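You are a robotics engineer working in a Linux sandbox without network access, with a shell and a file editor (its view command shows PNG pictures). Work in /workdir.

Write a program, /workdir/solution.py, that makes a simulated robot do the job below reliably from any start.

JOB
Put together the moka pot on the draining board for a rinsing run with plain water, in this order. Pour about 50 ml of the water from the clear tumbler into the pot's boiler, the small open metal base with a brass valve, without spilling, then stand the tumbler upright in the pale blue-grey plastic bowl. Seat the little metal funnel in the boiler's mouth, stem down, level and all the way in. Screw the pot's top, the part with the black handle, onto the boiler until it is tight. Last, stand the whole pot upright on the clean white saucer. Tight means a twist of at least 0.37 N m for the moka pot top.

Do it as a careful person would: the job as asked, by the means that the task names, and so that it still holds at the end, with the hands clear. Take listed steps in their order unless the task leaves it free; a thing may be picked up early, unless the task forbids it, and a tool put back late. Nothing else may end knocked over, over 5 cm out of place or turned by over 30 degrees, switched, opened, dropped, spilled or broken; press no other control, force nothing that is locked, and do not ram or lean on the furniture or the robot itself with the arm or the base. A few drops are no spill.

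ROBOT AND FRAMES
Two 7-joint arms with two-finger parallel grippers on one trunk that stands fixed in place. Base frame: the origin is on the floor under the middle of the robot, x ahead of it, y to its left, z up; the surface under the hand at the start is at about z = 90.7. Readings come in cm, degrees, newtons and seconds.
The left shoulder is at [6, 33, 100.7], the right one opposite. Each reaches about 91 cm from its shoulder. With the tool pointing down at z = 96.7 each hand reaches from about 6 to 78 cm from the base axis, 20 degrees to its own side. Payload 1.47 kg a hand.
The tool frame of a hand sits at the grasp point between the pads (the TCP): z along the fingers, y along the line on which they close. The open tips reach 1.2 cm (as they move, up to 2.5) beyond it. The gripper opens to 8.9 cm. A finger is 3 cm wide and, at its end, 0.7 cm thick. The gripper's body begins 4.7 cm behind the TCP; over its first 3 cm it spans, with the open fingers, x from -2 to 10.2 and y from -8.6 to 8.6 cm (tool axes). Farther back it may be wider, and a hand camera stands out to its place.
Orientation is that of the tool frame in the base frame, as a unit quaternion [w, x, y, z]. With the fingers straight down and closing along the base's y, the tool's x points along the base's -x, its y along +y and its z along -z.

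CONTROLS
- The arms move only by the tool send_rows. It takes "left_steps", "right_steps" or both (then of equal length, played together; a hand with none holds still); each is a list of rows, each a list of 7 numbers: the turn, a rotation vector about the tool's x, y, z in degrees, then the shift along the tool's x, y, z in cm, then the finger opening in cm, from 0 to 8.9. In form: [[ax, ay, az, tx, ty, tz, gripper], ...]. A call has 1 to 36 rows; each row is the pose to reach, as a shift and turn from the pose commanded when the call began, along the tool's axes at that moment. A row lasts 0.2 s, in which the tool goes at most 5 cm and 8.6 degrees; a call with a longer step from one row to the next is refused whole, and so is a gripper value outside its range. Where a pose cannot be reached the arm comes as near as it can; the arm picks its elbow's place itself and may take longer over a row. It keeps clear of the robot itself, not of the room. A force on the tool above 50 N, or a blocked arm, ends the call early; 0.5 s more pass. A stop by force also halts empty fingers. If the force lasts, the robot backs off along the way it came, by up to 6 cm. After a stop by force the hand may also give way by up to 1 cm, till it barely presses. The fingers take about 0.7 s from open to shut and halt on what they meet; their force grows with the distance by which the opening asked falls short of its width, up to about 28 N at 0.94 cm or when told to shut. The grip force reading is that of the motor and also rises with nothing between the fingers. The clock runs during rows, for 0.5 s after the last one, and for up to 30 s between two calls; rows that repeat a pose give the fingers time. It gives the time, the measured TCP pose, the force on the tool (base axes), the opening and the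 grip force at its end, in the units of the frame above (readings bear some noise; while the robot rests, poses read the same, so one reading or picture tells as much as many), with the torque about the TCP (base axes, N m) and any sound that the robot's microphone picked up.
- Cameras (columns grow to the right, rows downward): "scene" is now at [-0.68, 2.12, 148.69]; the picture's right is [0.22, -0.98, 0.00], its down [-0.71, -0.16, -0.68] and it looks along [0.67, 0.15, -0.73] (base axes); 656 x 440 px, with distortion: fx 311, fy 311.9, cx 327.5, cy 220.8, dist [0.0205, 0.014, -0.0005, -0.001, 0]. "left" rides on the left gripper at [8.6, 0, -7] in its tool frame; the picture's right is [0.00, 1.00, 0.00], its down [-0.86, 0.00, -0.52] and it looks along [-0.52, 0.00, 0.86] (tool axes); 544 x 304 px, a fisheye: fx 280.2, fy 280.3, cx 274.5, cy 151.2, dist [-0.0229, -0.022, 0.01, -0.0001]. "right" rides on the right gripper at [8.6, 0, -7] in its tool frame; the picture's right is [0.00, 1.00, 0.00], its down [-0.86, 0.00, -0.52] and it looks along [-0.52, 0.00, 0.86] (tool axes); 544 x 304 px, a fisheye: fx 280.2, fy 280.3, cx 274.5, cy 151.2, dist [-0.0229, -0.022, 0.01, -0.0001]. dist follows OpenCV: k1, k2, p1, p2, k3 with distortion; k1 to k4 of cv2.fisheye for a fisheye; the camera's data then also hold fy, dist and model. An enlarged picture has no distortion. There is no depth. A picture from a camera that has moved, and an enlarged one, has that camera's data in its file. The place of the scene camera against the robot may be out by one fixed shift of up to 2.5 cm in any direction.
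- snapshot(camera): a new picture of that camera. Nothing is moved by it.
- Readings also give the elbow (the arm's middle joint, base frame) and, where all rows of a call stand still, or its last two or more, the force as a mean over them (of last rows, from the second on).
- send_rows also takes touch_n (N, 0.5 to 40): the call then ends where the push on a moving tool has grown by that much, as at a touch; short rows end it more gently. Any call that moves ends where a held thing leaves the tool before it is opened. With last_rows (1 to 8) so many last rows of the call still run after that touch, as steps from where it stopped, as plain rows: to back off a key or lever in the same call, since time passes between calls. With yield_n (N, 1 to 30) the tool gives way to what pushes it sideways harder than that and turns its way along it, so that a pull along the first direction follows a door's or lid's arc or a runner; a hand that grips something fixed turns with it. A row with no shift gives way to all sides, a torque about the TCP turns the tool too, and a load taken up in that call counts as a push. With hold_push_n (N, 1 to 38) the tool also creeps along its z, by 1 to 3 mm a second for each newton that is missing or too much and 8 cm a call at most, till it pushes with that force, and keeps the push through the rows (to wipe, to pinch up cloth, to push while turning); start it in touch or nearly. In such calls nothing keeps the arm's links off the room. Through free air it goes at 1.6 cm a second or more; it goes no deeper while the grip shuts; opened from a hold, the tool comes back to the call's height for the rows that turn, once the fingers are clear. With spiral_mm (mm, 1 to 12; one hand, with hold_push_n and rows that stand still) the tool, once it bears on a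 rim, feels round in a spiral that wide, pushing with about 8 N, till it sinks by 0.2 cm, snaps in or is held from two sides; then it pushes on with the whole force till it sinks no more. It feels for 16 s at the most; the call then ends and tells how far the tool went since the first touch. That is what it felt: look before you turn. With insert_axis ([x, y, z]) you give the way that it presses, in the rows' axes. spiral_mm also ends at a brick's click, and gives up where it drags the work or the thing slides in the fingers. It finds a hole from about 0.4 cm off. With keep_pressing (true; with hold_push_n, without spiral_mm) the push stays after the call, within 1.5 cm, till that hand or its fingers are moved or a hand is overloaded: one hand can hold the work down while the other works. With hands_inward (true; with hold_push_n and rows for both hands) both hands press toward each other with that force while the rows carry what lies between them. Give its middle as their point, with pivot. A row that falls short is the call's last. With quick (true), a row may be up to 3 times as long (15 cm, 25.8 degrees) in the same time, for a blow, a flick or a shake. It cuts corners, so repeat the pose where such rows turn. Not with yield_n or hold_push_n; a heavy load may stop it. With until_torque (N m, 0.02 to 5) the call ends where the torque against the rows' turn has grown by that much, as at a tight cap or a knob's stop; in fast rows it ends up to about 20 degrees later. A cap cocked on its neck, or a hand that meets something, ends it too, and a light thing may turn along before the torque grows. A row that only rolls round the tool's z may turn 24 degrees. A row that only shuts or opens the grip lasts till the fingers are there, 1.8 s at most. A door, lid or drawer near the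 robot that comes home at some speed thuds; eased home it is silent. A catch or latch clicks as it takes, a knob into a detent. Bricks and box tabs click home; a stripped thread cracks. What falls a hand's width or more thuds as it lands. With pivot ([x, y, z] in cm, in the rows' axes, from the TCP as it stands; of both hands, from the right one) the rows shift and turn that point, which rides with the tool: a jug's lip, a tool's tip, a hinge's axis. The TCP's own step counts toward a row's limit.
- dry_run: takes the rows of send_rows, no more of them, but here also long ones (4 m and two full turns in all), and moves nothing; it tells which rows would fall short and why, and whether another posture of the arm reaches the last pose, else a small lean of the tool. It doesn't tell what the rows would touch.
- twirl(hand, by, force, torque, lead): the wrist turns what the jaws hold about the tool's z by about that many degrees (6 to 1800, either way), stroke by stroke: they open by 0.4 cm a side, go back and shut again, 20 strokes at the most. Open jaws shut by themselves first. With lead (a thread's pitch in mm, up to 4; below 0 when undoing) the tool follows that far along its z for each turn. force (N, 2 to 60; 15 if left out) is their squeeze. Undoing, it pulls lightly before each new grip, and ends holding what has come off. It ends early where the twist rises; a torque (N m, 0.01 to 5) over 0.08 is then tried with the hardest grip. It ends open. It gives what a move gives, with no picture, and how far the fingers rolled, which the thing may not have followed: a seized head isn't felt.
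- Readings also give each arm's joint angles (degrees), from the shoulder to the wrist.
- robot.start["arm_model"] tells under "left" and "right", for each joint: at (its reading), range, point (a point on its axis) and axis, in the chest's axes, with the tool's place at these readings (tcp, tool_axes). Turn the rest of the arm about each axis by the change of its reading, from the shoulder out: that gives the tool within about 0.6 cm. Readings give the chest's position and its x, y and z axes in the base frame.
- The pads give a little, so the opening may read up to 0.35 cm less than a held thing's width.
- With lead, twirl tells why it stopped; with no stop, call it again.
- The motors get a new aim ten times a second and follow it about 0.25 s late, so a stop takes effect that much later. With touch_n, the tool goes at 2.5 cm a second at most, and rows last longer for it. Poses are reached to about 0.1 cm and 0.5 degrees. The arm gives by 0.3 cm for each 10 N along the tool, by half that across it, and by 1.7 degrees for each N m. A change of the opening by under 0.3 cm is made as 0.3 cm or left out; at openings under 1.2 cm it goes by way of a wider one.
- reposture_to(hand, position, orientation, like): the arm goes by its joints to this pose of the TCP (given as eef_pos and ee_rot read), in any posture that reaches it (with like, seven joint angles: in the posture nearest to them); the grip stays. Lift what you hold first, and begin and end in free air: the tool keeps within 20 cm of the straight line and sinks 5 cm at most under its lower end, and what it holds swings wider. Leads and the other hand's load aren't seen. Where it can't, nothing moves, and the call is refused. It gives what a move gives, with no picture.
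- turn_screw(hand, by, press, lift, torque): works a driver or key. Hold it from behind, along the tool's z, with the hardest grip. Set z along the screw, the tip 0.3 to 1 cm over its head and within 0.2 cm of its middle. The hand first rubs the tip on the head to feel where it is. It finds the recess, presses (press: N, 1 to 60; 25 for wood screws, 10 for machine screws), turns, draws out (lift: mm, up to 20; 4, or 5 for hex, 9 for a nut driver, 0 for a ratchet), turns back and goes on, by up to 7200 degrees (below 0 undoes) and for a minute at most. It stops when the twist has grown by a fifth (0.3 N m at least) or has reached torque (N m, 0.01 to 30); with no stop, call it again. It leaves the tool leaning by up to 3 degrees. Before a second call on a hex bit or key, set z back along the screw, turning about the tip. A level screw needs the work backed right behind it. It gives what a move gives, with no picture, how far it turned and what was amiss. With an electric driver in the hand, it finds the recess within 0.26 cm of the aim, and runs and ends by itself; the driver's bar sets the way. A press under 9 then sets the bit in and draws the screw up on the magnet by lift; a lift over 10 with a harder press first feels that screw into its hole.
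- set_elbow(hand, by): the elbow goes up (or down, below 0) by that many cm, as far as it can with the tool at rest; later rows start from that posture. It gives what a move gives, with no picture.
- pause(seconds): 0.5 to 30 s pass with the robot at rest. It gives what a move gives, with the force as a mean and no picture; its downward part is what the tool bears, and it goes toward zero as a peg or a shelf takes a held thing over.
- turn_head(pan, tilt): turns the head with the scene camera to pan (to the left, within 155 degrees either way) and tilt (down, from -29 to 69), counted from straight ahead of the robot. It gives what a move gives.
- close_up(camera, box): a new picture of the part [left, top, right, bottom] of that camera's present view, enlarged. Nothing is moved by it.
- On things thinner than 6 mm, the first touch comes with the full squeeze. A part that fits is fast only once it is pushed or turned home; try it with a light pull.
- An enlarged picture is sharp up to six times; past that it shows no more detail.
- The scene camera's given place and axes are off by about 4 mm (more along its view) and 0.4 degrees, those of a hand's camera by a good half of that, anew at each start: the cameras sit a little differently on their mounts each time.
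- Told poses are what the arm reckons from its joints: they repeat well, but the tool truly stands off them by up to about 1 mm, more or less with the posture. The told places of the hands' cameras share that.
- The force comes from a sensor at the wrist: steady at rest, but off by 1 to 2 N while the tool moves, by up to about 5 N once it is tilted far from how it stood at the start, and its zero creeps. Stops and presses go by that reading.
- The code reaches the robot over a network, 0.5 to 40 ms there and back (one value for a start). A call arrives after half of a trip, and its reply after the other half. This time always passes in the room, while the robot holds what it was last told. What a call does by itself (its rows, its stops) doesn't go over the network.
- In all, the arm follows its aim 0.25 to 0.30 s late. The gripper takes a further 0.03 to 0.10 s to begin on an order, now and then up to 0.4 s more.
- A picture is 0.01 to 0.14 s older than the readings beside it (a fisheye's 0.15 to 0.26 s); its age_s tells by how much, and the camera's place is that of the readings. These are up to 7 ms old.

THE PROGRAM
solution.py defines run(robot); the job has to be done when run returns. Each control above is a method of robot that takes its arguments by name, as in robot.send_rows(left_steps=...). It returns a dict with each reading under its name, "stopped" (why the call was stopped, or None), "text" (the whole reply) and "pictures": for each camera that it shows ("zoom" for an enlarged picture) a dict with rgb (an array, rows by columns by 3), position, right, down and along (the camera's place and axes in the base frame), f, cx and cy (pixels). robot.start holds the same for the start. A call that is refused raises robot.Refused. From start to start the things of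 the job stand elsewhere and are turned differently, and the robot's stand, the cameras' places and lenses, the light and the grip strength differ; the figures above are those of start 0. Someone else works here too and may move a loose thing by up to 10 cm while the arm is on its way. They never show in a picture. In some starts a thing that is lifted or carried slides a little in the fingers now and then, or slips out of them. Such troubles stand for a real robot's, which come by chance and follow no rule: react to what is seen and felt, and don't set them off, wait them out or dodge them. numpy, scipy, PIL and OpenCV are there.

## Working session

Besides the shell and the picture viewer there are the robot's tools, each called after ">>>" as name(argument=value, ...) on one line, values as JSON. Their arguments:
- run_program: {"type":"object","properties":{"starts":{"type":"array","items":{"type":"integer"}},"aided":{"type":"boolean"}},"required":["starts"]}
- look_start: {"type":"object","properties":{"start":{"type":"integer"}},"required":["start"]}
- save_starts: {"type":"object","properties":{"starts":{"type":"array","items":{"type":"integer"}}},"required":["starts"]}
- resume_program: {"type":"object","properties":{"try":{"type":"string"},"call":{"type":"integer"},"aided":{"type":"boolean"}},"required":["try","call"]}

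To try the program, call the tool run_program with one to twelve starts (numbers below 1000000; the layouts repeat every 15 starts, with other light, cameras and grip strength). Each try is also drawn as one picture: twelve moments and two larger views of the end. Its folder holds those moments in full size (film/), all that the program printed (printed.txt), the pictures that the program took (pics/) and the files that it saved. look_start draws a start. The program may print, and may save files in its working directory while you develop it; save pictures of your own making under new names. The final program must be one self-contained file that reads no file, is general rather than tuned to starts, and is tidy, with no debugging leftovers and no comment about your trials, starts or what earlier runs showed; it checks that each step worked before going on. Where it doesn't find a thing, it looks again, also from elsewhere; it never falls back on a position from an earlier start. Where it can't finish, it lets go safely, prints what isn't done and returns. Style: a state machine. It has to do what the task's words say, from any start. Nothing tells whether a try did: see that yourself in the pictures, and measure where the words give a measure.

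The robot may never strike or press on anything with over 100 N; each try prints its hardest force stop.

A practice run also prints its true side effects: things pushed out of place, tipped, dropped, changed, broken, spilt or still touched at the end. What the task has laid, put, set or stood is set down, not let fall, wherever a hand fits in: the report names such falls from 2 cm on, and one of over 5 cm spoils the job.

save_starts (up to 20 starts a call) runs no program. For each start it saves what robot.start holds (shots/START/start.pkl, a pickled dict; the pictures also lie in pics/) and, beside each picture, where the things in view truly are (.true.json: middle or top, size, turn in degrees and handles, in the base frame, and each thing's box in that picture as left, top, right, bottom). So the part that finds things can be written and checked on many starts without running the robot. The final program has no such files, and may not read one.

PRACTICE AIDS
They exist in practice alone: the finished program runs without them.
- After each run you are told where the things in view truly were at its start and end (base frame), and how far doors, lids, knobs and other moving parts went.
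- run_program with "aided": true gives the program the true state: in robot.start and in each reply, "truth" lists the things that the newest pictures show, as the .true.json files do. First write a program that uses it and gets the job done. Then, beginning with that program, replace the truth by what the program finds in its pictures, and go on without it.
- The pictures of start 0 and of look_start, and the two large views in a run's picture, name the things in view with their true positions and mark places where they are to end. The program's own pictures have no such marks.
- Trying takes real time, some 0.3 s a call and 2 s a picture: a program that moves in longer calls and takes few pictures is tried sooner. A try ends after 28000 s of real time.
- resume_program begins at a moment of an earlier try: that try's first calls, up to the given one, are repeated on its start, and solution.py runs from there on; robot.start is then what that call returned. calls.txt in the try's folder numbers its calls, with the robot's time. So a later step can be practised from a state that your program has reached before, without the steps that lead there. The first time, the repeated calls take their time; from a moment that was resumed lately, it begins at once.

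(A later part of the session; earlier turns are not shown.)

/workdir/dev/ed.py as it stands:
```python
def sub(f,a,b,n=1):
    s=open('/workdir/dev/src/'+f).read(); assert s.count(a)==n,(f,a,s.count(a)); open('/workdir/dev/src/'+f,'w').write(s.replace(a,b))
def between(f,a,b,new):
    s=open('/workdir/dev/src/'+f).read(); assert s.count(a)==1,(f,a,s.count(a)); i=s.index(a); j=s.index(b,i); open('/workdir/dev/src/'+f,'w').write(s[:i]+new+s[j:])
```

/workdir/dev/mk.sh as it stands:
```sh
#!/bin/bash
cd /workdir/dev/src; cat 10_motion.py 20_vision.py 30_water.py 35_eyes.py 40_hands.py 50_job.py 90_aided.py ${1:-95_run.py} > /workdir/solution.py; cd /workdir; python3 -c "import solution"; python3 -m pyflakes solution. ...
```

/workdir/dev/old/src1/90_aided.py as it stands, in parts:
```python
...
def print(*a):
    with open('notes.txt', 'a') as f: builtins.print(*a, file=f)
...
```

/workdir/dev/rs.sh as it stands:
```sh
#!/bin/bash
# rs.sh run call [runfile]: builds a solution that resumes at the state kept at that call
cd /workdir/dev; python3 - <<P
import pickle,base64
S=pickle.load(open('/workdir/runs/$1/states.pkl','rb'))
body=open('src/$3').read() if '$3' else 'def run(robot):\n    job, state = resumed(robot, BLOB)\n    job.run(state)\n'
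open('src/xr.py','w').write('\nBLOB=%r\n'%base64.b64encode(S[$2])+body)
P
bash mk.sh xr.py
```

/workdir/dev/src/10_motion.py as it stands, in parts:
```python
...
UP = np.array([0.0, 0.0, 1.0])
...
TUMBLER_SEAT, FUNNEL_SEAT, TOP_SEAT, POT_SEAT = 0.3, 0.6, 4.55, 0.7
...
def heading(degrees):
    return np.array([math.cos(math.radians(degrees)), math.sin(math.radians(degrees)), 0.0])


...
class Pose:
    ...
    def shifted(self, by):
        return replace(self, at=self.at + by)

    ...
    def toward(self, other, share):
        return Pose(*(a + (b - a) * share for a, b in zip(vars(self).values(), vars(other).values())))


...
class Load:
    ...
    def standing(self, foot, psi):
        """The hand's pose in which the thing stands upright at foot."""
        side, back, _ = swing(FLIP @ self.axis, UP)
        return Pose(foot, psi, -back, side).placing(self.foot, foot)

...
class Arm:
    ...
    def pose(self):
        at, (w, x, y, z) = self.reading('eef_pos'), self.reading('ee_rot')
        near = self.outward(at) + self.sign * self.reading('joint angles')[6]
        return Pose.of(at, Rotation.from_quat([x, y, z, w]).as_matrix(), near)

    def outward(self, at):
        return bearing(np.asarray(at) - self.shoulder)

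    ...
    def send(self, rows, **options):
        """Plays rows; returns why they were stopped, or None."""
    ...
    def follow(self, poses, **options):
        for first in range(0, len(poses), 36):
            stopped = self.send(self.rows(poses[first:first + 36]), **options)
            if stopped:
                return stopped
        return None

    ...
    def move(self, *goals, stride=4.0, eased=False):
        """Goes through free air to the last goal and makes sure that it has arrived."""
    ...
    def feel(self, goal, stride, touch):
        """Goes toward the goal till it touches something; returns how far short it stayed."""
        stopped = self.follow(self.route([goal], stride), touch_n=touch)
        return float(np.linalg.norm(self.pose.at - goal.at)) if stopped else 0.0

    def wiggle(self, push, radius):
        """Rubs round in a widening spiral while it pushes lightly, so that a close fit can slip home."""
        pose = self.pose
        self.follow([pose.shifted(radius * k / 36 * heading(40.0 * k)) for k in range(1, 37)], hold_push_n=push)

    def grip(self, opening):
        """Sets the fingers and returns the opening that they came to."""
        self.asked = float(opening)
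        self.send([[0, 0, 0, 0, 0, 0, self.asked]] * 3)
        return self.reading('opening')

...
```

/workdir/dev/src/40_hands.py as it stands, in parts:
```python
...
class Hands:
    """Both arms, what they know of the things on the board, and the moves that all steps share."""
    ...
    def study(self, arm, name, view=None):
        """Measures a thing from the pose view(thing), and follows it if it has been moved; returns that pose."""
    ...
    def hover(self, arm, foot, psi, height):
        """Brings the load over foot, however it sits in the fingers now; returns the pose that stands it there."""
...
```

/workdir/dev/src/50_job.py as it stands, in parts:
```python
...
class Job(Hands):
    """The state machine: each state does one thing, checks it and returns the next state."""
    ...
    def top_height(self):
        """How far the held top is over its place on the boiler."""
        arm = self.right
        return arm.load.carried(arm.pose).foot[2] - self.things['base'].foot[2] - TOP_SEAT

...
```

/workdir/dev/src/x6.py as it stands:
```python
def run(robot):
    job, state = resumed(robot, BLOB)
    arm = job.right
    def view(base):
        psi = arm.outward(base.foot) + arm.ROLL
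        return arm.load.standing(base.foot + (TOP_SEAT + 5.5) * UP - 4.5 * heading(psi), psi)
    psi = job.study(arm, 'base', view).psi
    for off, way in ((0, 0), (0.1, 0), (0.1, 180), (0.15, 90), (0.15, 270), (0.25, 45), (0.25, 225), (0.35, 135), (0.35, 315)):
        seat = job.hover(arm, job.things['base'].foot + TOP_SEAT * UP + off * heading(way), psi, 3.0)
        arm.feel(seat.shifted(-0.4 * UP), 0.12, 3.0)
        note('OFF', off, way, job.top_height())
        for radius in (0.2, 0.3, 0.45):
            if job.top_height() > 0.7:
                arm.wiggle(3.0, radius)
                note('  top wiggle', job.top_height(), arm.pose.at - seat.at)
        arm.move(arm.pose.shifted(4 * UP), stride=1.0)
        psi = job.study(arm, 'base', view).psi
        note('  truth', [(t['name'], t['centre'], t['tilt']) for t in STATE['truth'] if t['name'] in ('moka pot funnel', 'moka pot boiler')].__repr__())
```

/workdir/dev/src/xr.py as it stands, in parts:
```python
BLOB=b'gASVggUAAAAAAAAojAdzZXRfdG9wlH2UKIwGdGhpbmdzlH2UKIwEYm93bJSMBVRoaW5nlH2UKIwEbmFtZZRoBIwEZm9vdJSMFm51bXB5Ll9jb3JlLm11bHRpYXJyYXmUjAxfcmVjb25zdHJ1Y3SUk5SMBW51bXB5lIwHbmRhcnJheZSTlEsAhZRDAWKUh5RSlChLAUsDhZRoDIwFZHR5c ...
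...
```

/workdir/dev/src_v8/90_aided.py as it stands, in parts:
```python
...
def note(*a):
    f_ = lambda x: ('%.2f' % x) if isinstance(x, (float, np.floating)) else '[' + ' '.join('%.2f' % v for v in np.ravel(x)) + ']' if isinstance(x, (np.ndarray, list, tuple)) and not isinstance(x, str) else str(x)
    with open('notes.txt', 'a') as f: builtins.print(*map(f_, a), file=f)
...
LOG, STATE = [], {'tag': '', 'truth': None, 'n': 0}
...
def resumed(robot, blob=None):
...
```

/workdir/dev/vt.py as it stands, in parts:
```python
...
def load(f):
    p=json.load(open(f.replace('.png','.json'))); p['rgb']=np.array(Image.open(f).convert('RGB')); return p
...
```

```bash
cd /workdir/dev; cat > /tmp/u1.py <<'P'
import sys; sys.path.insert(0,'/workdir/dev')
import glob,json,numpy as np
for run in sorted(sum([glob.glob('/workdir/runs/%s_*'%a) for a in sys.argv[1:]],[])):
    try: L=json.load(open(run+'/log.json'))
    except Exception: continue
    o=[]
    for e in L:
        T={t['name']:t for t in e['truth'] or []}
        if 'moka pot funnel' in T and 'moka pot boiler' in T:
            f,b=T['moka pot funnel'],T['moka pot boiler']; d=np.array(f['centre'])-b['centre']
            if np.linalg.norm(d)<1.3: o.append((e['tag'][:6],d,f['tilt'],b['tilt']))
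    if o: print(run[14:],' '.join('%s'%(x[2]-x[3]) for x in o),'| first',np.round(o[1][1],1),'last',np.round(o[-1][1],1))
P
python3 /tmp/u1.py 030 031 032 033 034 035 036 037 040; grep -n "'funnel'\|'boiler'\|'base'" src/20_vision.py
```

```text
030_start69 0 0 0 0 0 0 0 0 0 0 0 0 0 0 0 0 0 0 0 0 0 0 0 0 0 0 0 0 | first [0.  0.1 0.4] last [-0.1  0.   0.4]
030_start72 0 0 0 0 0 0 0 0 0 0 0 0 0 0 0 0 0 0 0 0 0 0 0 0 0 0 | first [ 0.1 -0.1  0.4] last [-0.1  0.1  0.4]
030_start73 0 0 0 0 0 0 0 0 0 0 0 0 0 0 0 0 0 0 0 0 0 0 0 0 0 0 | first [0.  0.1 0.4] last [-0.1 -0.1  0.4]
030_start74 0 0 0 0 0 0 0 0 0 -1 0 0 0 0 0 0 0 0 0 0 0 0 0 0 0 0 | first [0.  0.  0.4] last [-0.1  0.   0.4]
035_start42 0 0 | first [0.  0.  0.4] last [0.  0.  0.4]
037_start75 0 0 0 0 0 0 0 0 0 0 0 0 0 0 0 0 0 0 0 0 0 0 0 0 0 0 | first [-0.1  0.   0.4] last [0.  0.  0.4]
037_start76 0 0 0 0 0 0 0 0 0 0 0 0 0 0 0 0 0 0 0 0 0 0 0 0 0 0 | first [-0.1  0.   0.3] last [ 0.1 -0.1  0.4]
037_start77 0 0 0 0 0 0 0 0 0 0 0 0 0 0 0 0 0 0 0 0 0 0 0 0 0 0 | first [-0.1  0.   0.4] last [0.  0.  0.4]
037_start78 0 0 0 0 0 0 0 0 0 0 0 0 0 0 0 0 0 0 0 0 0 0 0 0 0 0 | first [-0.1  0.   0.4] last [ 0.  -0.1  0.4]
037_start79 0 0 0 0 0 0 0 0 0 0 0 0 0 0 0 0 0 0 0 0 0 | first [0.1 0.  0.4] last [0.  0.  0.4]
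037_start80 0 0 0 0 0 0 0 0 0 0 0 0 0 0 0 0 0 0 0 0 0 0 0 0 0 0 0 0 0 0 0 0 0 0 0 0 0 | first [0.  0.  0.4] last [0.  0.  0.4]
037_start81 0 0 0 0 0 0 0 0 0 -1 0 0 0 0 0 0 0 0 0 0 0 0 0 0 1 1 | first [-0.1  0.   0.4] last [ 0.  -0.1  0.4]
037_start82 0 0 0 0 0 0 0 0 0 0 0 0 0 0 0 0 0 0 1 1 0 0 0 0 0 0 | first [0.  0.1 0.4] last [ 0.  -0.1  0.4]
037_start83 0 0 0 0 0 0 0 0 0 0 0 0 1 0 0 0 0 0 0 0 0 0 0 0 0 0 | first [0.  0.  0.4] last [ 0.  -0.1  0.4]
037_start85 0 0 0 0 0 0 0 0 0 0 0 0 0 0 0 0 0 0 0 0 0 0 0 0 0 0 | first [-0.1  0.   0.3] last [ 0.  -0.1  0.4]
037_start86 0 0 0 0 0 0 0 0 0 0 0 0 0 0 0 0 0 0 0 0 0 0 0 0 0 0 | first [0.  0.1 0.4] last [0.  0.1 0.4]
040_start87 0 0 0 0 0 0 0 0 0 0 0 0 0 0 0 0 0 0 0 0 0 0 0 0 1 1 | first [0.  0.  0.4] last [0.  0.  0.4]
040_start88 0 0 0 0 0 0 0 0 0 0 0 0 0 0 0 0 0 0 0 0 0 0 0 0 0 0 | first [0.  0.1 0.4] last [0.  0.  0.4]
040_start90 0 0 0 0 0 0 0 0 0 0 0 0 0 0 0 0 0 0 0 0 0 0 0 0 0 0 | first [ 0.  -0.1  0.4] last [0.  0.  0.4]
040_start91 0 0 0 0 0 0 0 0 0 3 0 0 12 13 13 12 12 12 12 11 11 11 11 12 9 9 9 11 11 | first [0.  0.1 0.3] last [ 0.  -0.6  0.2]
040_start92 0 0 0 0 0 0 0 0 0 0 0 0 0 0 0 0 0 0 0 0 0 0 0 0 0 0 0 0 0 | first [0.  0.  0.4] last [0.  0.  0.4]
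040_start93 0 0 0 0 0 0 0 0 0 0 0 0 0 0 0 0 0 0 0 0 0 0 0 0 1 1 | first [0.  0.  0.4] last [-0.1 -0.1  0.4]
040_start94 0 0 0 0 0 0 0 0 0 0 0 0 0 0 0 0 0 0 -1 -1 0 0 0 0 0 0 | first [0.  0.  0.4] last [-0.1  0.   0.4]
040_start95 0 0 0 0 0 0 0 0 0 0 0 0 0 0 0 0 0 0 0 0 0 0 0 0 0 0 0 0 0 | first [0.  0.  0.4] last [ 0.1 -0.1  0.4]
040_start96 0 0 0 0 0 0 0 0 0 0 0 0 0 0 0 0 0 0 0 0 0 0 0 0 0 0 | first [0.  0.  0.4] last [0.  0.  0.4]
040_start97 0 0 0 0 0 0 0 0 0 0 0 0 0 0 0 0 0 0 0 0 0 0 0 0 0 0 | first [0.  0.  0.4] last [0.  0.  0.4]
040_start99 0 0 0 0 0 0 0 0 0 0 0 0 0 0 0 0 0 0 0 0 0 0 0 0 0 0 0 0 0 | first [0.  0.  0.4] last [0.1 0.  0.4]
104:    'boiler': [Ring('rise', 2.48, 5.5), Ring('dark', 1.7, 5.5), Ring('edge', 3.4, 0.2), Ring('warm', 2.9, 2.5)],
105:    'funnel': [Ring('rise', 2.3, 5.1, 0.5), Ring('edge', 2.3, 5.1, 0.5), Ring('rise', 1.9, 5.1),
115:    'boiler': [Ring('rise', 2.44, 5.5), Ring('edge', 2.215, 5.5, 0.6)],
116:    'funnel': [Ring('edge', 2.29, 5.1), Ring('edge', 1.95, 5.1)],
119:    'base': [Ring('fall', 2.29, 5.65), Ring('edge', 1.95, 5.65)],
125:    'boiler': OUTLINE['boiler'], 'base': OUTLINE['base'],
126:    'funnel': [Ring('rise', 1.967, 4.92), Ring('edge', 2.313, 4.92), Ring('edge', 2.07, 3.05, facing=(0.3, 1.0))],
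130:SIGNS['base'] = SIGNS['boiler']
314:    'funnel': Rest(62.0, 0.31,
```

```bash
cd /workdir; ls runs/043_start91/pics | tr '\n' ' '; python3 - <<'P'
from PIL import Image
import glob
fs=['runs/043_start91/pics/'+f for f in sorted(__import__('os').listdir('/workdir/runs/043_start91/pics')) if 'zoom' in f and f.endswith('png')][-2:]
print(fs)
ims=[Image.open(f).convert('RGB').resize((600,600)) for f in fs]
m=Image.new('RGB',(1200,600))
for i,im in enumerate(ims): m.paste(im,(600*i,0))
m.save('/tmp/a.png')
P
```

```text
319_right.json 319_right.png 328_right.json 328_right.png 329_zoom.json 329_zoom.png 332_right.json 332_right.png 335_right.json 335_right.png 341_right.json 341_right.png 342_zoom.json 342_zoom.png 345_right.json 345_right.png 348_right.json 348_right.png 359_right.json 359_right.png ['runs/043_start91/pics/329_zoom.png', 'runs/043_start91/pics/342_zoom.png']
```

View /tmp/a.png

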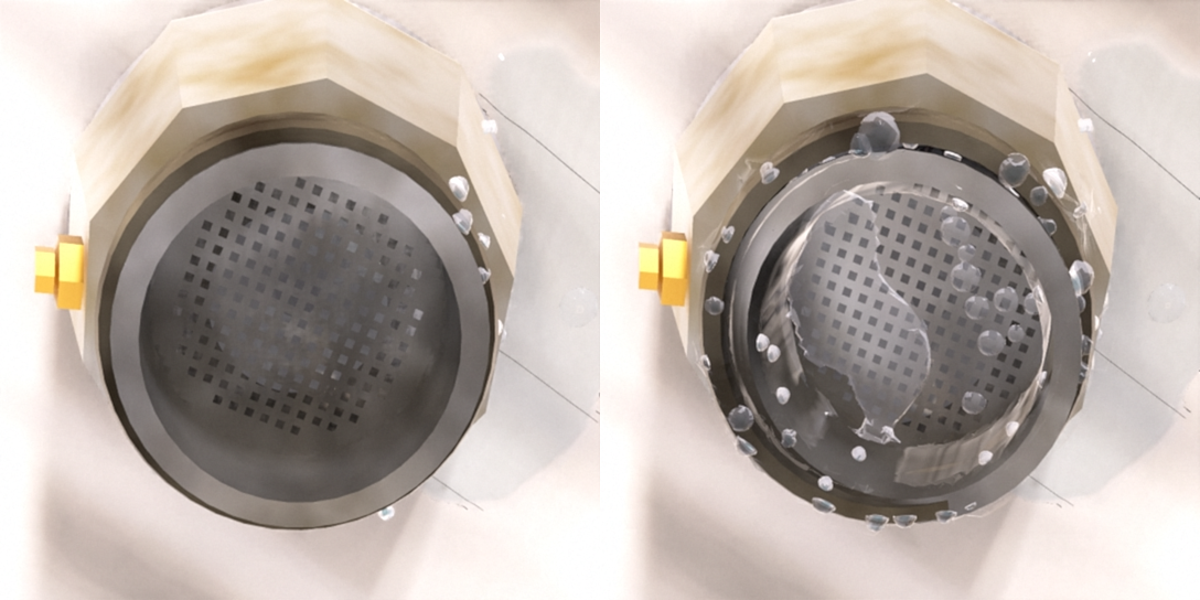

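```bash
cd /workdir/dev; grep "== set_top" ../runs/040_start95/notes.txt; N=$(grep "== set_top" ../runs/040_start95/notes.txt | awk '{print $NF}'); bash rs.sh 040_start95 $N x6.py
```

```text
== set_top 291.90 call 231
```

>>> resume_program(try="040_start95", call=231, aided=true)

```text
start 95: the program crashed; ended at 319 s after 17 calls; force stops 0; side effects: moka top is still touched; picture: runs/044_start95/film.png
truly, at the start (base frame, cm): tumbler middle [56.9, 40.2, 94.9], turned -109.0 degrees; moka pot boiler middle [42.5, 10.5, 93.3], turned -14.0 degrees; moka pot funnel middle [43.1, 0.9, 93.1], turned 27.0 degrees; moka boiler top [42.5, 10.6, 90.9], turned -14.0 degrees; saucer middle [57.8, -20.0, 91.7], turned -139.0 degrees; moka pot lid middle [58.2, -1.9, 98.3], turned to -0.0 degrees (shut 0.0, open 110.0); moka pot top middle [58.2, -3.2, 94.1], turned -90.0 degrees; thirteenth curtain ring middle [28.2, 38.8, 83.7], slid to -0.0 (shut 0.0, open 55.2)
truly, at the end (base frame, cm): tumbler middle [68.7, 21.6, 95.5], turned -105.0 degrees; moka pot boiler middle [46.4, 13.0, 98.4], turned -10.0 degrees; moka pot funnel middle [46.4, 13.0, 98.8], turned 20.0 degrees; moka boiler top [46.4, 13.0, 96.1], turned -10.0 degrees; saucer middle [57.8, -20.0, 91.7], turned -139.0 degrees; moka pot lid middle [46.3, 13.0, 108.2], turned to -0.0 degrees (shut 0.0, open 110.0); moka pot top middle [47.4, 13.7, 104.0], turned 32.0 degrees; small plastic bowl middle [68.7, 21.4, 94.2], turned 12.0 degrees; dishwasher start key middle [30.4, 13.7, 73.5], slid to -0.0 (shut 0.0, open 0.2); eleventh curtain ring middle [28.2, 48.5, 83.7], slid to -0.0 (shut 0.0, open 47.1); twelfth curtain ring middle [28.2, 43.9, 83.7], slid to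 0.0 (shut 0.0, open 50.9); tenth curtain ring middle [28.2, 56.7, 83.8], slid to -0.0 (shut 0.0, open 39.7); thirteenth curtain ring middle [28.2, 38.8, 83.7], slid to -0.0 (shut 0.0, open 55.2); dishwasher power key middle [30.4, 25.8, 72.9], slid to -0.0 (shut 0.0, open 0.2); ninth curtain ring middle [28.2, 62.4, 83.8], slid to 0.0 (shut 0.0, open 34.8); eighth curtain ring middle [28.2, 68.4, 83.9], slid to -0.0 (shut 0.0, open 29.5)
truly, parts that move: moka pot lid turns from 0 (shut) to 110 (open) degrees: -0 at the start, -0 to -0 on the way, -0 at the end; thirteenth curtain ring slides from 0 (shut) to 552 (open) mm: -0 at the start, -0 to -0 on the way, -0 at the end; eleventh curtain ring slides from 0 (shut) to 471 (open) mm: -0 at the start, -0 to -0 on the way, -0 at the end; twelfth curtain ring slides from 0 (shut) to 509 (open) mm: 0 at the start, 0 to 0 on the way, 0 at the end; tenth curtain ring slides from 0 (shut) to 397 (open) mm: -0 at the start, -0 to -0 on the way, -0 at the end; ninth curtain ring slides from 0 (shut) to 348 (open) mm: 0 at the start, 0 to 0 on the way, 0 at the end; eighth curtain ring slides from 0 (shut) to 295 (open) mm: -0 at the start, -0 to -0 on the way, -0 at the end; seventh curtain ring slides from 0 (shut) to 252 (open) mm: -0 at the start, -0 to -0 on the way, -0 at the end
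Traceback (most recent call last):
  File "solution.py", line 1950, in run
    psi = job.study(arm, 'base', view).psi
          ~~~~~~~~~^^^^^^^^^^^^^^^^^^^
  File "solution.py", line 1225, in study
    raise Lost(f'the {name} is not where it was')
<run_path>.Lost: the base is not where it was
```

```bash
cd /workdir; grep "OFF\|wiggle\|truth\|MEASURE\|HAND" runs/044_start95/notes.txt | cut -c1-120
```

```text
MEASURE base right [-0.12 0.08 -0.06] None 
HAND hover top [-0.05 -0.03 0.03] tilt 0 expected 0 w 6.96 t 309.00 call 11
OFF 0 0 0.39
MEASURE base right None None FAILED
```

```bash
cd /workdir/dev; cat > src/x6.py <<'P'
def run(robot):
    job, state = resumed(robot, BLOB)
    arm = job.right
    def view(base):
        psi = arm.outward(base.foot) + arm.ROLL - 70
        return arm.load.standing(base.foot + (TOP_SEAT + 5.5) * UP - 4.5 * heading(psi), psi)
    def truth():
        job.link('snapshot', camera='right')
        note('  truth', [(t['name'][9:], t['centre'], t['tilt']) for t in STATE['truth'] if t['name'] in ('moka pot funnel', 'moka pot boiler')].__repr__())
    try:
      psi = job.study(arm, 'base', view).psi
      for off, way in ((0.15, 90), (0.15, 270), (0.25, 45), (0.25, 225), (0.35, 135), (0.35, 315), (0.15, 0), (0.15, 180), (0.25, 135), (0.25, 315)):
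        seat = job.hover(arm, job.things['base'].foot + TOP_SEAT * UP + off * heading(way), psi, 3.0)
        arm.feel(seat.shifted(-0.4 * UP), 0.12, 3.0)
        note('OFF', off, way, job.top_height())
        for radius in (0.2, 0.3, 0.45):
            if job.top_height() > 0.7:
                arm.wiggle(3.0, radius)
                note('  top wiggle', job.top_height(), arm.pose.at - seat.at)
        truth()
        arm.send([[0, 0, -8.0 * k, 0, 0, 0, 0] for k in range(1, 9)], hold_push_n=6.0)
        arm.move(arm.pose.shifted(4 * UP), stride=1.0)
        truth()
        psi = job.study(arm, 'base', view).psi
    except Trouble as t: note('OFF END', t)
P
bash rs.sh 040_start95 231 x6.py
```

```text
(no output)
```

>>> resume_program(try="040_start95", call=231, aided=true)

```text
start 95: the program ran to its end; ended at 328 s after 23 calls; force stops 0; side effects: moka top is still touched; picture: runs/045_start95/film.png
truly, at the start (base frame, cm): tumbler middle [56.9, 40.2, 94.9], turned -109.0 degrees; moka pot boiler middle [42.5, 10.5, 93.3], turned -14.0 degrees; moka pot funnel middle [43.1, 0.9, 93.1], turned 27.0 degrees; moka boiler top [42.5, 10.6, 90.9], turned -14.0 degrees; saucer middle [57.8, -20.0, 91.7], turned -139.0 degrees; moka pot lid middle [58.2, -1.9, 98.3], turned to -0.0 degrees (shut 0.0, open 110.0); moka pot top middle [58.2, -3.2, 94.1], turned -90.0 degrees; thirteenth curtain ring middle [28.2, 38.8, 83.7], slid to -0.0 (shut 0.0, open 55.2)
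truly, at the end (base frame, cm): tumbler middle [68.7, 21.6, 95.5], turned -105.0 degrees; moka pot boiler middle [46.2, 7.7, 98.4], turned -13.0 degrees; moka pot funnel middle [46.2, 7.8, 98.8], turned 17.0 degrees; moka boiler top [46.2, 7.7, 96.0], turned -13.0 degrees; saucer middle [57.8, -20.0, 91.7], turned -139.0 degrees; moka pot lid middle [46.1, 7.8, 108.2], turned to -0.0 degrees (shut 0.0, open 110.0); moka pot top middle [47.1, 7.0, 104.0], turned -38.0 degrees; small plastic bowl middle [68.7, 21.4, 94.2], turned 12.0 degrees; dishwasher start key middle [30.4, 13.7, 73.5], slid to -0.0 (shut 0.0, open 0.2); eleventh curtain ring middle [28.2, 48.5, 83.7], slid to -0.0 (shut 0.0, open 47.1); twelfth curtain ring middle [28.2, 43.9, 83.7], slid to 0.0 (shut 0.0, open 50.9); tenth curtain ring middle [28.2, 56.7, 83.8], slid to -0.0 (shut 0.0, open 39.7); thirteenth curtain ring middle [28.2, 38.8, 83.7], slid to -0.0 (shut 0.0, open 55.2); ninth curtain ring middle [28.2, 62.4, 83.8], slid to 0.0 (shut 0.0, open 34.8); mesh basket middle [77.2, -15.9, 98.3], turned -90.0 degrees; dishwasher power key middle [30.4, 25.8, 72.9], slid to -0.0 (shut 0.0, open 0.2)
truly, parts that move: moka pot lid turns from 0 (shut) to 110 (open) degrees: -0 at the start, -0 to -0 on the way, -0 at the end; thirteenth curtain ring slides from 0 (shut) to 552 (open) mm: -0 at the start, -0 to -0 on the way, -0 at the end; eleventh curtain ring slides from 0 (shut) to 471 (open) mm: -0 at the start, -0 to -0 on the way, -0 at the end; twelfth curtain ring slides from 0 (shut) to 509 (open) mm: 0 at the start, 0 to 0 on the way, 0 at the end; tenth curtain ring slides from 0 (shut) to 397 (open) mm: -0 at the start, -0 to -0 on the way, -0 at the end; dishwasher programme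 dial turns from 0 (shut) to 180 (open) degrees: 0 at the start, 0 to 0 on the way, 0 at the end; ninth curtain ring slides from 0 (shut) to 348 (open) mm: 0 at the start, 0 to 0 on the way, 0 at the end; dishwasher start key slides from 0 (shut) to 2 (open) mm: -0 at the start, -0 to -0 on the way, -0 at the end
```

```bash
cd /workdir; grep "OFF\|wiggle\|truth\|MEASURE" runs/045_start95/notes.txt | cut -c1-120
```

```text
MEASURE base right [-0.11 0.02 -0.06] None 
OFF 0.15 90 0.94
  top wiggle 0.34 [0.15 -0.07 0.34]
  truth [('boiler', [42.8, 10.6, 93.3], 0), ('funnel', [42.7, 10.6, 93.7], 0)]
  truth [('boiler', [42.9, 10.6, 97.3], 0), ('funnel', [42.8, 10.6, 97.7], 0)]
MEASURE base right None None FAILED
OFF END the base is not where it was
```

```bash
cd /workdir/dev; cat > src/x6.tpl <<'P'
def run(robot):
    job, state = resumed(robot, BLOB)
    hover = job.hover
    job.hover = lambda arm, foot, psi, h: hover(arm, foot + OFFSET, psi, h)
    job.tighten = lambda: None
    job.run(state)
P
sed 's/OFFSET/0.3 * heading(225)/' src/x6.tpl > src/x6.py; bash rs.sh 040_start95 231 x6.py
```

```text
(no output)
```

>>> resume_program(try="040_start95", call=231, aided=true)

```text
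start 95: the program crashed; ended at 293 s after 1 calls; force stops 0; side effects: moka top is still touched; picture: runs/046_start95/film.png
truly, at the start (base frame, cm): tumbler middle [56.9, 40.2, 94.9], turned -109.0 degrees; moka pot boiler middle [42.5, 10.5, 93.3], turned -14.0 degrees; moka pot funnel middle [43.1, 0.9, 93.1], turned 27.0 degrees; moka boiler top [42.5, 10.6, 90.9], turned -14.0 degrees; saucer middle [57.8, -20.0, 91.7], turned -139.0 degrees; moka pot lid middle [58.2, -1.9, 98.3], turned to -0.0 degrees (shut 0.0, open 110.0); moka pot top middle [58.2, -3.2, 94.1], turned -90.0 degrees; thirteenth curtain ring middle [28.2, 38.8, 83.7], slid to -0.0 (shut 0.0, open 55.2)
truly, at the end (base frame, cm): tumbler middle [68.7, 21.6, 95.5], turned -105.0 degrees; moka pot boiler middle [42.6, 10.5, 93.3], turned -11.0 degrees; moka pot funnel middle [42.6, 10.5, 93.7], turned 20.0 degrees; moka boiler top [42.6, 10.5, 90.9], turned -11.0 degrees; saucer middle [57.8, -20.0, 91.7], turned -139.0 degrees; moka pot lid middle [58.2, -2.0, 99.7], turned to -0.0 degrees (shut 0.0, open 110.0); moka pot top middle [58.2, -3.2, 95.5], turned -90.0 degrees; mesh basket middle [77.2, -15.9, 98.3], turned -90.0 degrees; small plastic bowl middle [68.7, 21.4, 94.2], turned 12.0 degrees; eleventh curtain ring middle [28.2, 48.5, 83.7], slid to -0.0 (shut 0.0, open 47.1); splatter screen middle [86.0, -13.7, 111.8], turned -90.0 degrees; twelfth curtain ring middle [28.2, 43.9, 83.7], slid to 0.0 (shut 0.0, open 50.9); tenth curtain ring middle [28.2, 56.7, 83.8], slid to -0.0 (shut 0.0, open 39.7); dishwasher programme dial middle [29.7, -13.7, 72.9], turned to 0.0 degrees (shut 0.0, open 180.0); thirteenth curtain ring middle [28.2, 38.8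, 83.7], slid to -0.0 (shut 0.0, open 55.2); ninth curtain ring middle [28.2, 62.4, 83.8], slid to 0.0 (shut 0.0, open 34.8)
truly, parts that move: moka pot lid turns from 0 (shut) to 110 (open) degrees: -0 at the start, -0 to -0 on the way, -0 at the end; thirteenth curtain ring slides from 0 (shut) to 552 (open) mm: -0 at the start, -0 to -0 on the way, -0 at the end; eleventh curtain ring slides from 0 (shut) to 471 (open) mm: -0 at the start, -0 to -0 on the way, -0 at the end; twelfth curtain ring slides from 0 (shut) to 509 (open) mm: 0 at the start, 0 to 0 on the way, 0 at the end; tenth curtain ring slides from 0 (shut) to 397 (open) mm: -0 at the start, -0 to -0 on the way, -0 at the end; dishwasher programme dial turns from 0 (shut) to 180 (open) degrees: 0 at the start, 0 to 0 on the way, 0 at the end; ninth curtain ring slides from 0 (shut) to 348 (open) mm: 0 at the start, 0 to 0 on the way, 0 at the end
Traceback (most recent call last):
  File "solution.py", line 1939, in run
    job.run(state)
    ~~~~~~~^^^^^^^
  File "solution.py", line 1397, in run
    note('==', state, self.link.readings['time_s'], 'call', STATE['n']); _keep(self, state)  #D
                                                                         ~~~~~^^^^^^^^^^^^^
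  File "solution.py", line 1919, in _keep
    STATES[STATE['n']] = pickle.dumps((state, d, job.eyes.errors, [(a.asked, plain(a.load), plain(a.as_taken)) for a in job.arms]))
                         ~~~~~~~~~~~~^^^^^^^^^^^^^^^^^^^^^^^^^^^^^^^^^^^^^^^^^^^^^^^^^^^^^^^^^^^^^^^^^^^^^^^^^^^^^^^^^^^^^^^^^^^^^^
AttributeError: Can't get local object 'run.<locals>.<lambda>'
```

```bash
cd /workdir/dev; sed 's/OFFSET/0.35 * heading(20)/' src/x6.tpl > src/x6.py; bash rs.sh 040_start95 231 x6.py
```

```text
(no output)
```

>>> resume_program(try="040_start95", call=231, aided=true)

```text
start 95: the program crashed; ended at 293 s after 1 calls; force stops 0; side effects: moka top is still touched; picture: runs/047_start95/film.png
truly, at the start (base frame, cm): tumbler middle [56.9, 40.2, 94.9], turned -109.0 degrees; moka pot boiler middle [42.5, 10.5, 93.3], turned -14.0 degrees; moka pot funnel middle [43.1, 0.9, 93.1], turned 27.0 degrees; moka boiler top [42.5, 10.6, 90.9], turned -14.0 degrees; saucer middle [57.8, -20.0, 91.7], turned -139.0 degrees; moka pot lid middle [58.2, -1.9, 98.3], turned to -0.0 degrees (shut 0.0, open 110.0); moka pot top middle [58.2, -3.2, 94.1], turned -90.0 degrees; thirteenth curtain ring middle [28.2, 38.8, 83.7], slid to -0.0 (shut 0.0, open 55.2)
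truly, at the end (base frame, cm): tumbler middle [68.7, 21.6, 95.5], turned -105.0 degrees; moka pot boiler middle [42.6, 10.5, 93.3], turned -11.0 degrees; moka pot funnel middle [42.6, 10.5, 93.7], turned 20.0 degrees; moka boiler top [42.6, 10.5, 90.9], turned -11.0 degrees; saucer middle [57.8, -20.0, 91.7], turned -139.0 degrees; moka pot lid middle [58.2, -2.0, 99.7], turned to -0.0 degrees (shut 0.0, open 110.0); moka pot top middle [58.2, -3.2, 95.5], turned -90.0 degrees; mesh basket middle [77.2, -15.9, 98.3], turned -90.0 degrees; small plastic bowl middle [68.7, 21.4, 94.2], turned 12.0 degrees; eleventh curtain ring middle [28.2, 48.5, 83.7], slid to -0.0 (shut 0.0, open 47.1); splatter screen middle [86.0, -13.7, 111.8], turned -90.0 degrees; twelfth curtain ring middle [28.2, 43.9, 83.7], slid to 0.0 (shut 0.0, open 50.9); tenth curtain ring middle [28.2, 56.7, 83.8], slid to -0.0 (shut 0.0, open 39.7); dishwasher programme dial middle [29.7, -13.7, 72.9], turned to 0.0 degrees (shut 0.0, open 180.0); thirteenth curtain ring middle [28.2, 38.8, 83.7], slid to -0.0 (shut 0.0, open 55.2); ninth curtain ring middle [28.2, 62.4, 83.8], slid to 0.0 (shut 0.0, open 34.8)
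truly, parts that move: moka pot lid turns from 0 (shut) to 110 (open) degrees: -0 at the start, -0 to -0 on the way, -0 at the end; thirteenth curtain ring slides from 0 (shut) to 552 (open) mm: -0 at the start, -0 to -0 on the way, -0 at the end; eleventh curtain ring slides from 0 (shut) to 471 (open) mm: -0 at the start, -0 to -0 on the way, -0 at the end; twelfth curtain ring slides from 0 (shut) to 509 (open) mm: 0 at the start, 0 to 0 on the way, 0 at the end; tenth curtain ring slides from 0 (shut) to 397 (open) mm: -0 at the start, -0 to -0 on the way, -0 at the end; dishwasher programme dial turns from 0 (shut) to 180 (open) degrees: 0 at the start, 0 to 0 on the way, 0 at the end; ninth curtain ring slides from 0 (shut) to 348 (open) mm: 0 at the start, 0 to 0 on the way, 0 at the end
Traceback (most recent call last):
  File "solution.py", line 1939, in run
    job.run(state)
    ~~~~~~~^^^^^^^
  File "solution.py", line 1397, in run
    note('==', state, self.link.readings['time_s'], 'call', STATE['n']); _keep(self, state)  #D
                                                                         ~~~~~^^^^^^^^^^^^^
  File "solution.py", line 1919, in _keep
    STATES[STATE['n']] = pickle.dumps((state, d, job.eyes.errors, [(a.asked, plain(a.load), plain(a.as_taken)) for a in job.arms]))
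                         ~~~~~~~~~~~~^^^^^^^^^^^^^^^^^^^^^^^^^^^^^^^^^^^^^^^^^^^^^^^^^^^^^^^^^^^^^^^^^^^^^^^^^^^^^^^^^^^^^^^^^^^^^^
AttributeError: Can't get local object 'run.<locals>.<lambda>'
```

```bash
cd /workdir; grep "top short\|wiggle\|MEASURE\|TROUBLE\|weight" runs/04[67]_start95/notes.txt | cut -c1-120; python3 /tmp/u1.py 046 047
```

```text
(no output)
```

```bash
cd /workdir/dev; cat > src/x6.tpl <<'P'
def run(robot):
    job, state = resumed(robot, BLOB)
    Job.hover = lambda s, arm, foot, psi, h: Hands.hover(s, arm, foot + OFFSET, psi, h)
    Job.tighten = lambda s: None
    job.run(state)
P
sed 's/OFFSET/0.3 * heading(225)/' src/x6.tpl > src/x6.py; bash rs.sh 040_start95 231 x6.py
```

```text
(no output)
```

>>> resume_program(try="040_start95", call=231, aided=true)

```text
start 95: the program ran to its end; ended at 389 s after 58 calls; force stops 0; side effects: moka top is still touched; picture: runs/048_start95/film.png
truly, at the start (base frame, cm): tumbler middle [56.9, 40.2, 94.9], turned -109.0 degrees; moka pot boiler middle [42.5, 10.5, 93.3], turned -14.0 degrees; moka pot funnel middle [43.1, 0.9, 93.1], turned 27.0 degrees; moka boiler top [42.5, 10.6, 90.9], turned -14.0 degrees; saucer middle [57.8, -20.0, 91.7], turned -139.0 degrees; moka pot lid middle [58.2, -1.9, 98.3], turned to -0.0 degrees (shut 0.0, open 110.0); moka pot top middle [58.2, -3.2, 94.1], turned -90.0 degrees; thirteenth curtain ring middle [28.2, 38.8, 83.7], slid to -0.0 (shut 0.0, open 55.2)
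truly, at the end (base frame, cm): tumbler middle [68.7, 21.6, 95.5], turned -105.0 degrees; moka pot boiler middle [43.2, 10.6, 96.3], turned -34.0 degrees; moka pot funnel middle [43.2, 10.7, 96.7], turned -4.0 degrees; moka boiler top [43.2, 10.7, 93.9], turned -34.0 degrees; saucer middle [57.8, -20.0, 91.7], turned -139.0 degrees; moka pot lid middle [43.2, 10.8, 105.8], turned to -0.0 degrees (shut 0.0, open 110.0); moka pot top middle [42.2, 10.1, 101.5], turned -147.0 degrees; small plastic bowl middle [68.7, 21.4, 94.2], turned 12.0 degrees; dishwasher start key middle [30.4, 13.7, 73.5], slid to -0.0 (shut 0.0, open 0.2); dishwasher power key middle [30.4, 25.8, 72.9], slid to -0.0 (shut 0.0, open 0.2); thirteenth curtain ring middle [28.2, 38.8, 83.7], slid to -0.0 (shut 0.0, open 55.2); eleventh curtain ring middle [28.2, 48.5, 83.7], slid to -0.0 (shut 0.0, open 47.1); twelfth curtain ring middle [28.2, 43.9, 83.7], slid to 0.0 (shut 0.0, open 50.9); tenth curtain ring middle [28.2, 56.7, 83.8], slid to -0.0 (shut 0.0, open 39.7); ninth curtain ring middle [28.2, 62.4, 83.8], slid to 0.0 (shut 0.0, open 34.8); dishwasher programme dial middle [29.7, -13.7, 72.9], turned to 0.0 degrees (shut 0.0, open 180.0)
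truly, parts that move: moka pot lid turns from 0 (shut) to 110 (open) degrees: -0 at the start, -0 to -0 on the way, -0 at the end; thirteenth curtain ring slides from 0 (shut) to 552 (open) mm: -0 at the start, -0 to -0 on the way, -0 at the end; eleventh curtain ring slides from 0 (shut) to 471 (open) mm: -0 at the start, -0 to -0 on the way, -0 at the end; twelfth curtain ring slides from 0 (shut) to 509 (open) mm: 0 at the start, 0 to 0 on the way, 0 at the end; tenth curtain ring slides from 0 (shut) to 397 (open) mm: -0 at the start, -0 to -0 on the way, -0 at the end; dishwasher programme dial turns from 0 (shut) to 180 (open) degrees: 0 at the start, 0 to 0 on the way, 0 at the end; ninth curtain ring slides from 0 (shut) to 348 (open) mm: 0 at the start, 0 to 0 on the way, 0 at the end; dishwasher start key slides from 0 (shut) to 2 (open) mm: -0 at the start, -0 to -0 on the way, -0 at the end
```

```bash
cd /workdir; grep "top short\|wiggle\|MEASURE\|TROUBLE\|weight" runs/048_start95/notes.txt | cut -c1-120; python3 /tmp/u1.py 048
```

```text
MEASURE base right [-0.11 0.10 -0.06] None 
top short 0.98
  top wiggle 0.39 [0.17 -0.03 0.39]
pot weight 2.96
048_start95 0 0 0 0 0 0 0 0 0 0 0 | first [0.  0.  0.4] last [0.  0.1 0.4]
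```

```bash
cd /workdir/dev; sed 's/OFFSET/0.42 * heading(100)/' src/x6.tpl > src/x6.py; bash rs.sh 040_start95 231 x6.py
```

```text
(no output)
```

>>> resume_program(try="040_start95", call=231, aided=true)

```text
start 95: the program ran to its end; ended at 404 s after 57 calls; force stops 0; side effects: moka top is still touched; picture: runs/049_start95/film.png
truly, at the start (base frame, cm): tumbler middle [56.9, 40.2, 94.9], turned -109.0 degrees; moka pot boiler middle [42.5, 10.5, 93.3], turned -14.0 degrees; moka pot funnel middle [43.1, 0.9, 93.1], turned 27.0 degrees; moka boiler top [42.5, 10.6, 90.9], turned -14.0 degrees; saucer middle [57.8, -20.0, 91.7], turned -139.0 degrees; moka pot lid middle [58.2, -1.9, 98.3], turned to -0.0 degrees (shut 0.0, open 110.0); moka pot top middle [58.2, -3.2, 94.1], turned -90.0 degrees; thirteenth curtain ring middle [28.2, 38.8, 83.7], slid to -0.0 (shut 0.0, open 55.2)
truly, at the end (base frame, cm): tumbler middle [68.7, 21.6, 95.5], turned -105.0 degrees; moka pot boiler middle [44.0, 11.5, 96.2], turned -37.0 degrees; moka pot funnel middle [44.0, 11.5, 96.6], turned -10.0 degrees; moka boiler top [44.0, 11.5, 93.9], turned -37.0 degrees; saucer middle [57.8, -20.0, 91.7], turned -139.0 degrees; moka pot lid middle [44.0, 11.5, 105.7], turned to -0.0 degrees (shut 0.0, open 110.0); moka pot top middle [43.0, 10.9, 101.5], turned -148.0 degrees; small plastic bowl middle [68.7, 21.4, 94.2], turned 12.0 degrees; dishwasher start key middle [30.4, 13.7, 73.5], slid to -0.0 (shut 0.0, open 0.2); dishwasher power key middle [30.4, 25.8, 72.9], slid to -0.0 (shut 0.0, open 0.2); thirteenth curtain ring middle [28.2, 38.8, 83.7], slid to -0.0 (shut 0.0, open 55.2); eleventh curtain ring middle [28.2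, 48.5, 83.7], slid to -0.0 (shut 0.0, open 47.1); twelfth curtain ring middle [28.2, 43.9, 83.7], slid to 0.0 (shut 0.0, open 50.9); tenth curtain ring middle [28.2, 56.7, 83.8], slid to -0.0 (shut 0.0, open 39.7); ninth curtain ring middle [28.2, 62.4, 83.8], slid to 0.0 (shut 0.0, open 34.8); dishwasher programme dial middle [29.7, -13.7, 72.9], turned to 0.0 degrees (shut 0.0, open 180.0)
truly, parts that move: moka pot lid turns from 0 (shut) to 110 (open) degrees: -0 at the start, -0 to -0 on the way, -0 at the end; thirteenth curtain ring slides from 0 (shut) to 552 (open) mm: -0 at the start, -0 to -0 on the way, -0 at the end; eleventh curtain ring slides from 0 (shut) to 471 (open) mm: -0 at the start, -0 to -0 on the way, -0 at the end; twelfth curtain ring slides from 0 (shut) to 509 (open) mm: 0 at the start, 0 to 0 on the way, 0 at the end; tenth curtain ring slides from 0 (shut) to 397 (open) mm: -0 at the start, -0 to -0 on the way, -0 at the end; dishwasher programme dial turns from 0 (shut) to 180 (open) degrees: 0 at the start, 0 to 0 on the way, 0 at the end; ninth curtain ring slides from 0 (shut) to 348 (open) mm: 0 at the start, 0 to 0 on the way, 0 at the end; dishwasher start key slides from 0 (shut) to 2 (open) mm: -0 at the start, -0 to -0 on the way, -0 at the end
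```

```bash
cd /workdir/dev; sed 's/OFFSET/0.0 * heading(100)/' src/x6.tpl > src/x6.py; bash rs.sh 040_start91 282 x6.py
```

```text
(no output)
```

>>> resume_program(try="040_start91", call=282, aided=true)

```text
start 91: the program ran to its end; ended at 433 s after 57 calls; force stops 0; side effects: moka top is still touched; picture: runs/050_start91/film.png
truly, at the start (base frame, cm): tumbler middle [44.0, 34.7, 95.0], turned 100.0 degrees; moka pot boiler middle [42.3, 15.7, 93.3], turned 28.0 degrees; moka pot funnel middle [40.0, 0.5, 93.1], turned -167.0 degrees; moka boiler top [42.3, 15.7, 90.9], turned 28.0 degrees; saucer middle [54.6, -17.0, 91.7], turned -155.0 degrees; moka pot lid middle [56.0, 6.6, 98.2], turned to -0.0 degrees (shut 0.0, open 110.0); moka pot top middle [56.0, 5.3, 94.0], turned -90.0 degrees; thirteenth curtain ring middle [23.1, 38.8, 83.7], slid to -0.0 (shut 0.0, open 55.2); twelfth curtain ring middle [23.1, 43.9, 83.7], slid to 0.0 (shut 0.0, open 50.9); eleventh curtain ring middle [23.1, 48.5, 83.7], slid to -0.0 (shut 0.0, open 47.1)
truly, at the end (base frame, cm): tumbler middle [67.7, 39.0, 95.3], turned 128.0 degrees; moka pot boiler middle [43.1, 15.7, 96.2], turned 5.0 degrees; moka pot funnel middle [43.1, 15.8, 96.6], turned 171.0 degrees; moka boiler top [43.1, 15.8, 93.9], turned 5.0 degrees; saucer middle [54.6, -17.0, 91.7], turned -155.0 degrees; moka pot lid middle [43.1, 15.8, 105.7], turned to -0.0 degrees (shut 0.0, open 110.0); moka pot top middle [42.2, 15.1, 101.5], turned -145.0 degrees; small plastic bowl middle [67.5, 38.8, 94.1], turned 98.0 degrees; dishwasher start key middle [25.4, 13.7, 73.5], slid to -0.0 (shut 0.0, open 0.2); dishwasher power key middle [25.4, 25.8, 72.9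], slid to -0.0 (shut 0.0, open 0.2); eleventh curtain ring middle [23.1, 48.5, 83.7], slid to -0.0 (shut 0.0, open 47.1); mesh basket middle [75.0, -7.4, 98.3], turned -90.0 degrees
truly, parts that move: moka pot lid turns from 0 (shut) to 110 (open) degrees: -0 at the start, -0 to -0 on the way, -0 at the end; thirteenth curtain ring slides from 0 (shut) to 552 (open) mm: -0 at the start, -0 to -0 on the way, -0 at the end; twelfth curtain ring slides from 0 (shut) to 509 (open) mm: 0 at the start, 0 to 0 on the way, 0 at the end; eleventh curtain ring slides from 0 (shut) to 471 (open) mm: -0 at the start, -0 to -0 on the way, -0 at the end; dishwasher start key slides from 0 (shut) to 2 (open) mm: -0 at the start, -0 to -0 on the way, -0 at the end; dishwasher power key slides from 0 (shut) to 2 (open) mm: -0 at the start, -0 to -0 on the way, -0 at the end; dishwasher programme dial turns from 0 (shut) to 180 (open) degrees: 0 at the start, 0 to 0 on the way, 0 at the end
```

```bash
cd /workdir; grep "top short\|wiggle\|MEASURE\|TROUBLE\|weight\|^held" runs/049_*/notes.txt runs/050_*/notes.txt -h | cut -c1-120; python3 /tmp/u1.py 049 050
```

```text
MEASURE base right [-0.12 0.08 -0.06] None 
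held top 1 q [0.63 0.47] low [0.02 -0.08 -0.02] turn [-1.82 0.61 -0.01]
top short 1.14
  top wiggle 1.14 [0.17 -0.06 1.14]
  top wiggle 0.81 [0.48 0.00 0.81]
  top wiggle 0.37 [0.94 -0.09 0.37]
pot weight 2.88
MEASURE base right [-0.03 0.14 -0.07] None 
held top 1 q [0.17 0.48] low [0.42 -0.40 -0.43] turn [-3.65 -0.43 -0.01]
top short 1.04
  top wiggle 0.44 [0.06 -0.06 0.43]
pot weight 2.67
049_start95 0 0 0 0 0 0 0 0 0 0 0 | first [0.  0.  0.4] last [0.  0.  0.3]
050_start91 0 0 0 0 0 0 0 7 7 1 0 | first [-0.1  0.1  0.3] last [0.  0.  0.4]
```

```bash
cd /workdir/dev; python3 - <<'P'
from ed import *
between('10_motion.py','''        pose = self.pose
        self.follow([pose.shifted(radius * k / 36''','    def grip(self, opening):','''        pose = self.pose
        spiral = [pose.shifted(radius * k / 34 * heading(40.0 * k)) for k in range(1, 35)]
        self.follow([*spiral, pose.toward(spiral[-1], 0.5), pose], hold_push_n=push)

''')
P
bash mk.sh
```

```text
(no output)
```

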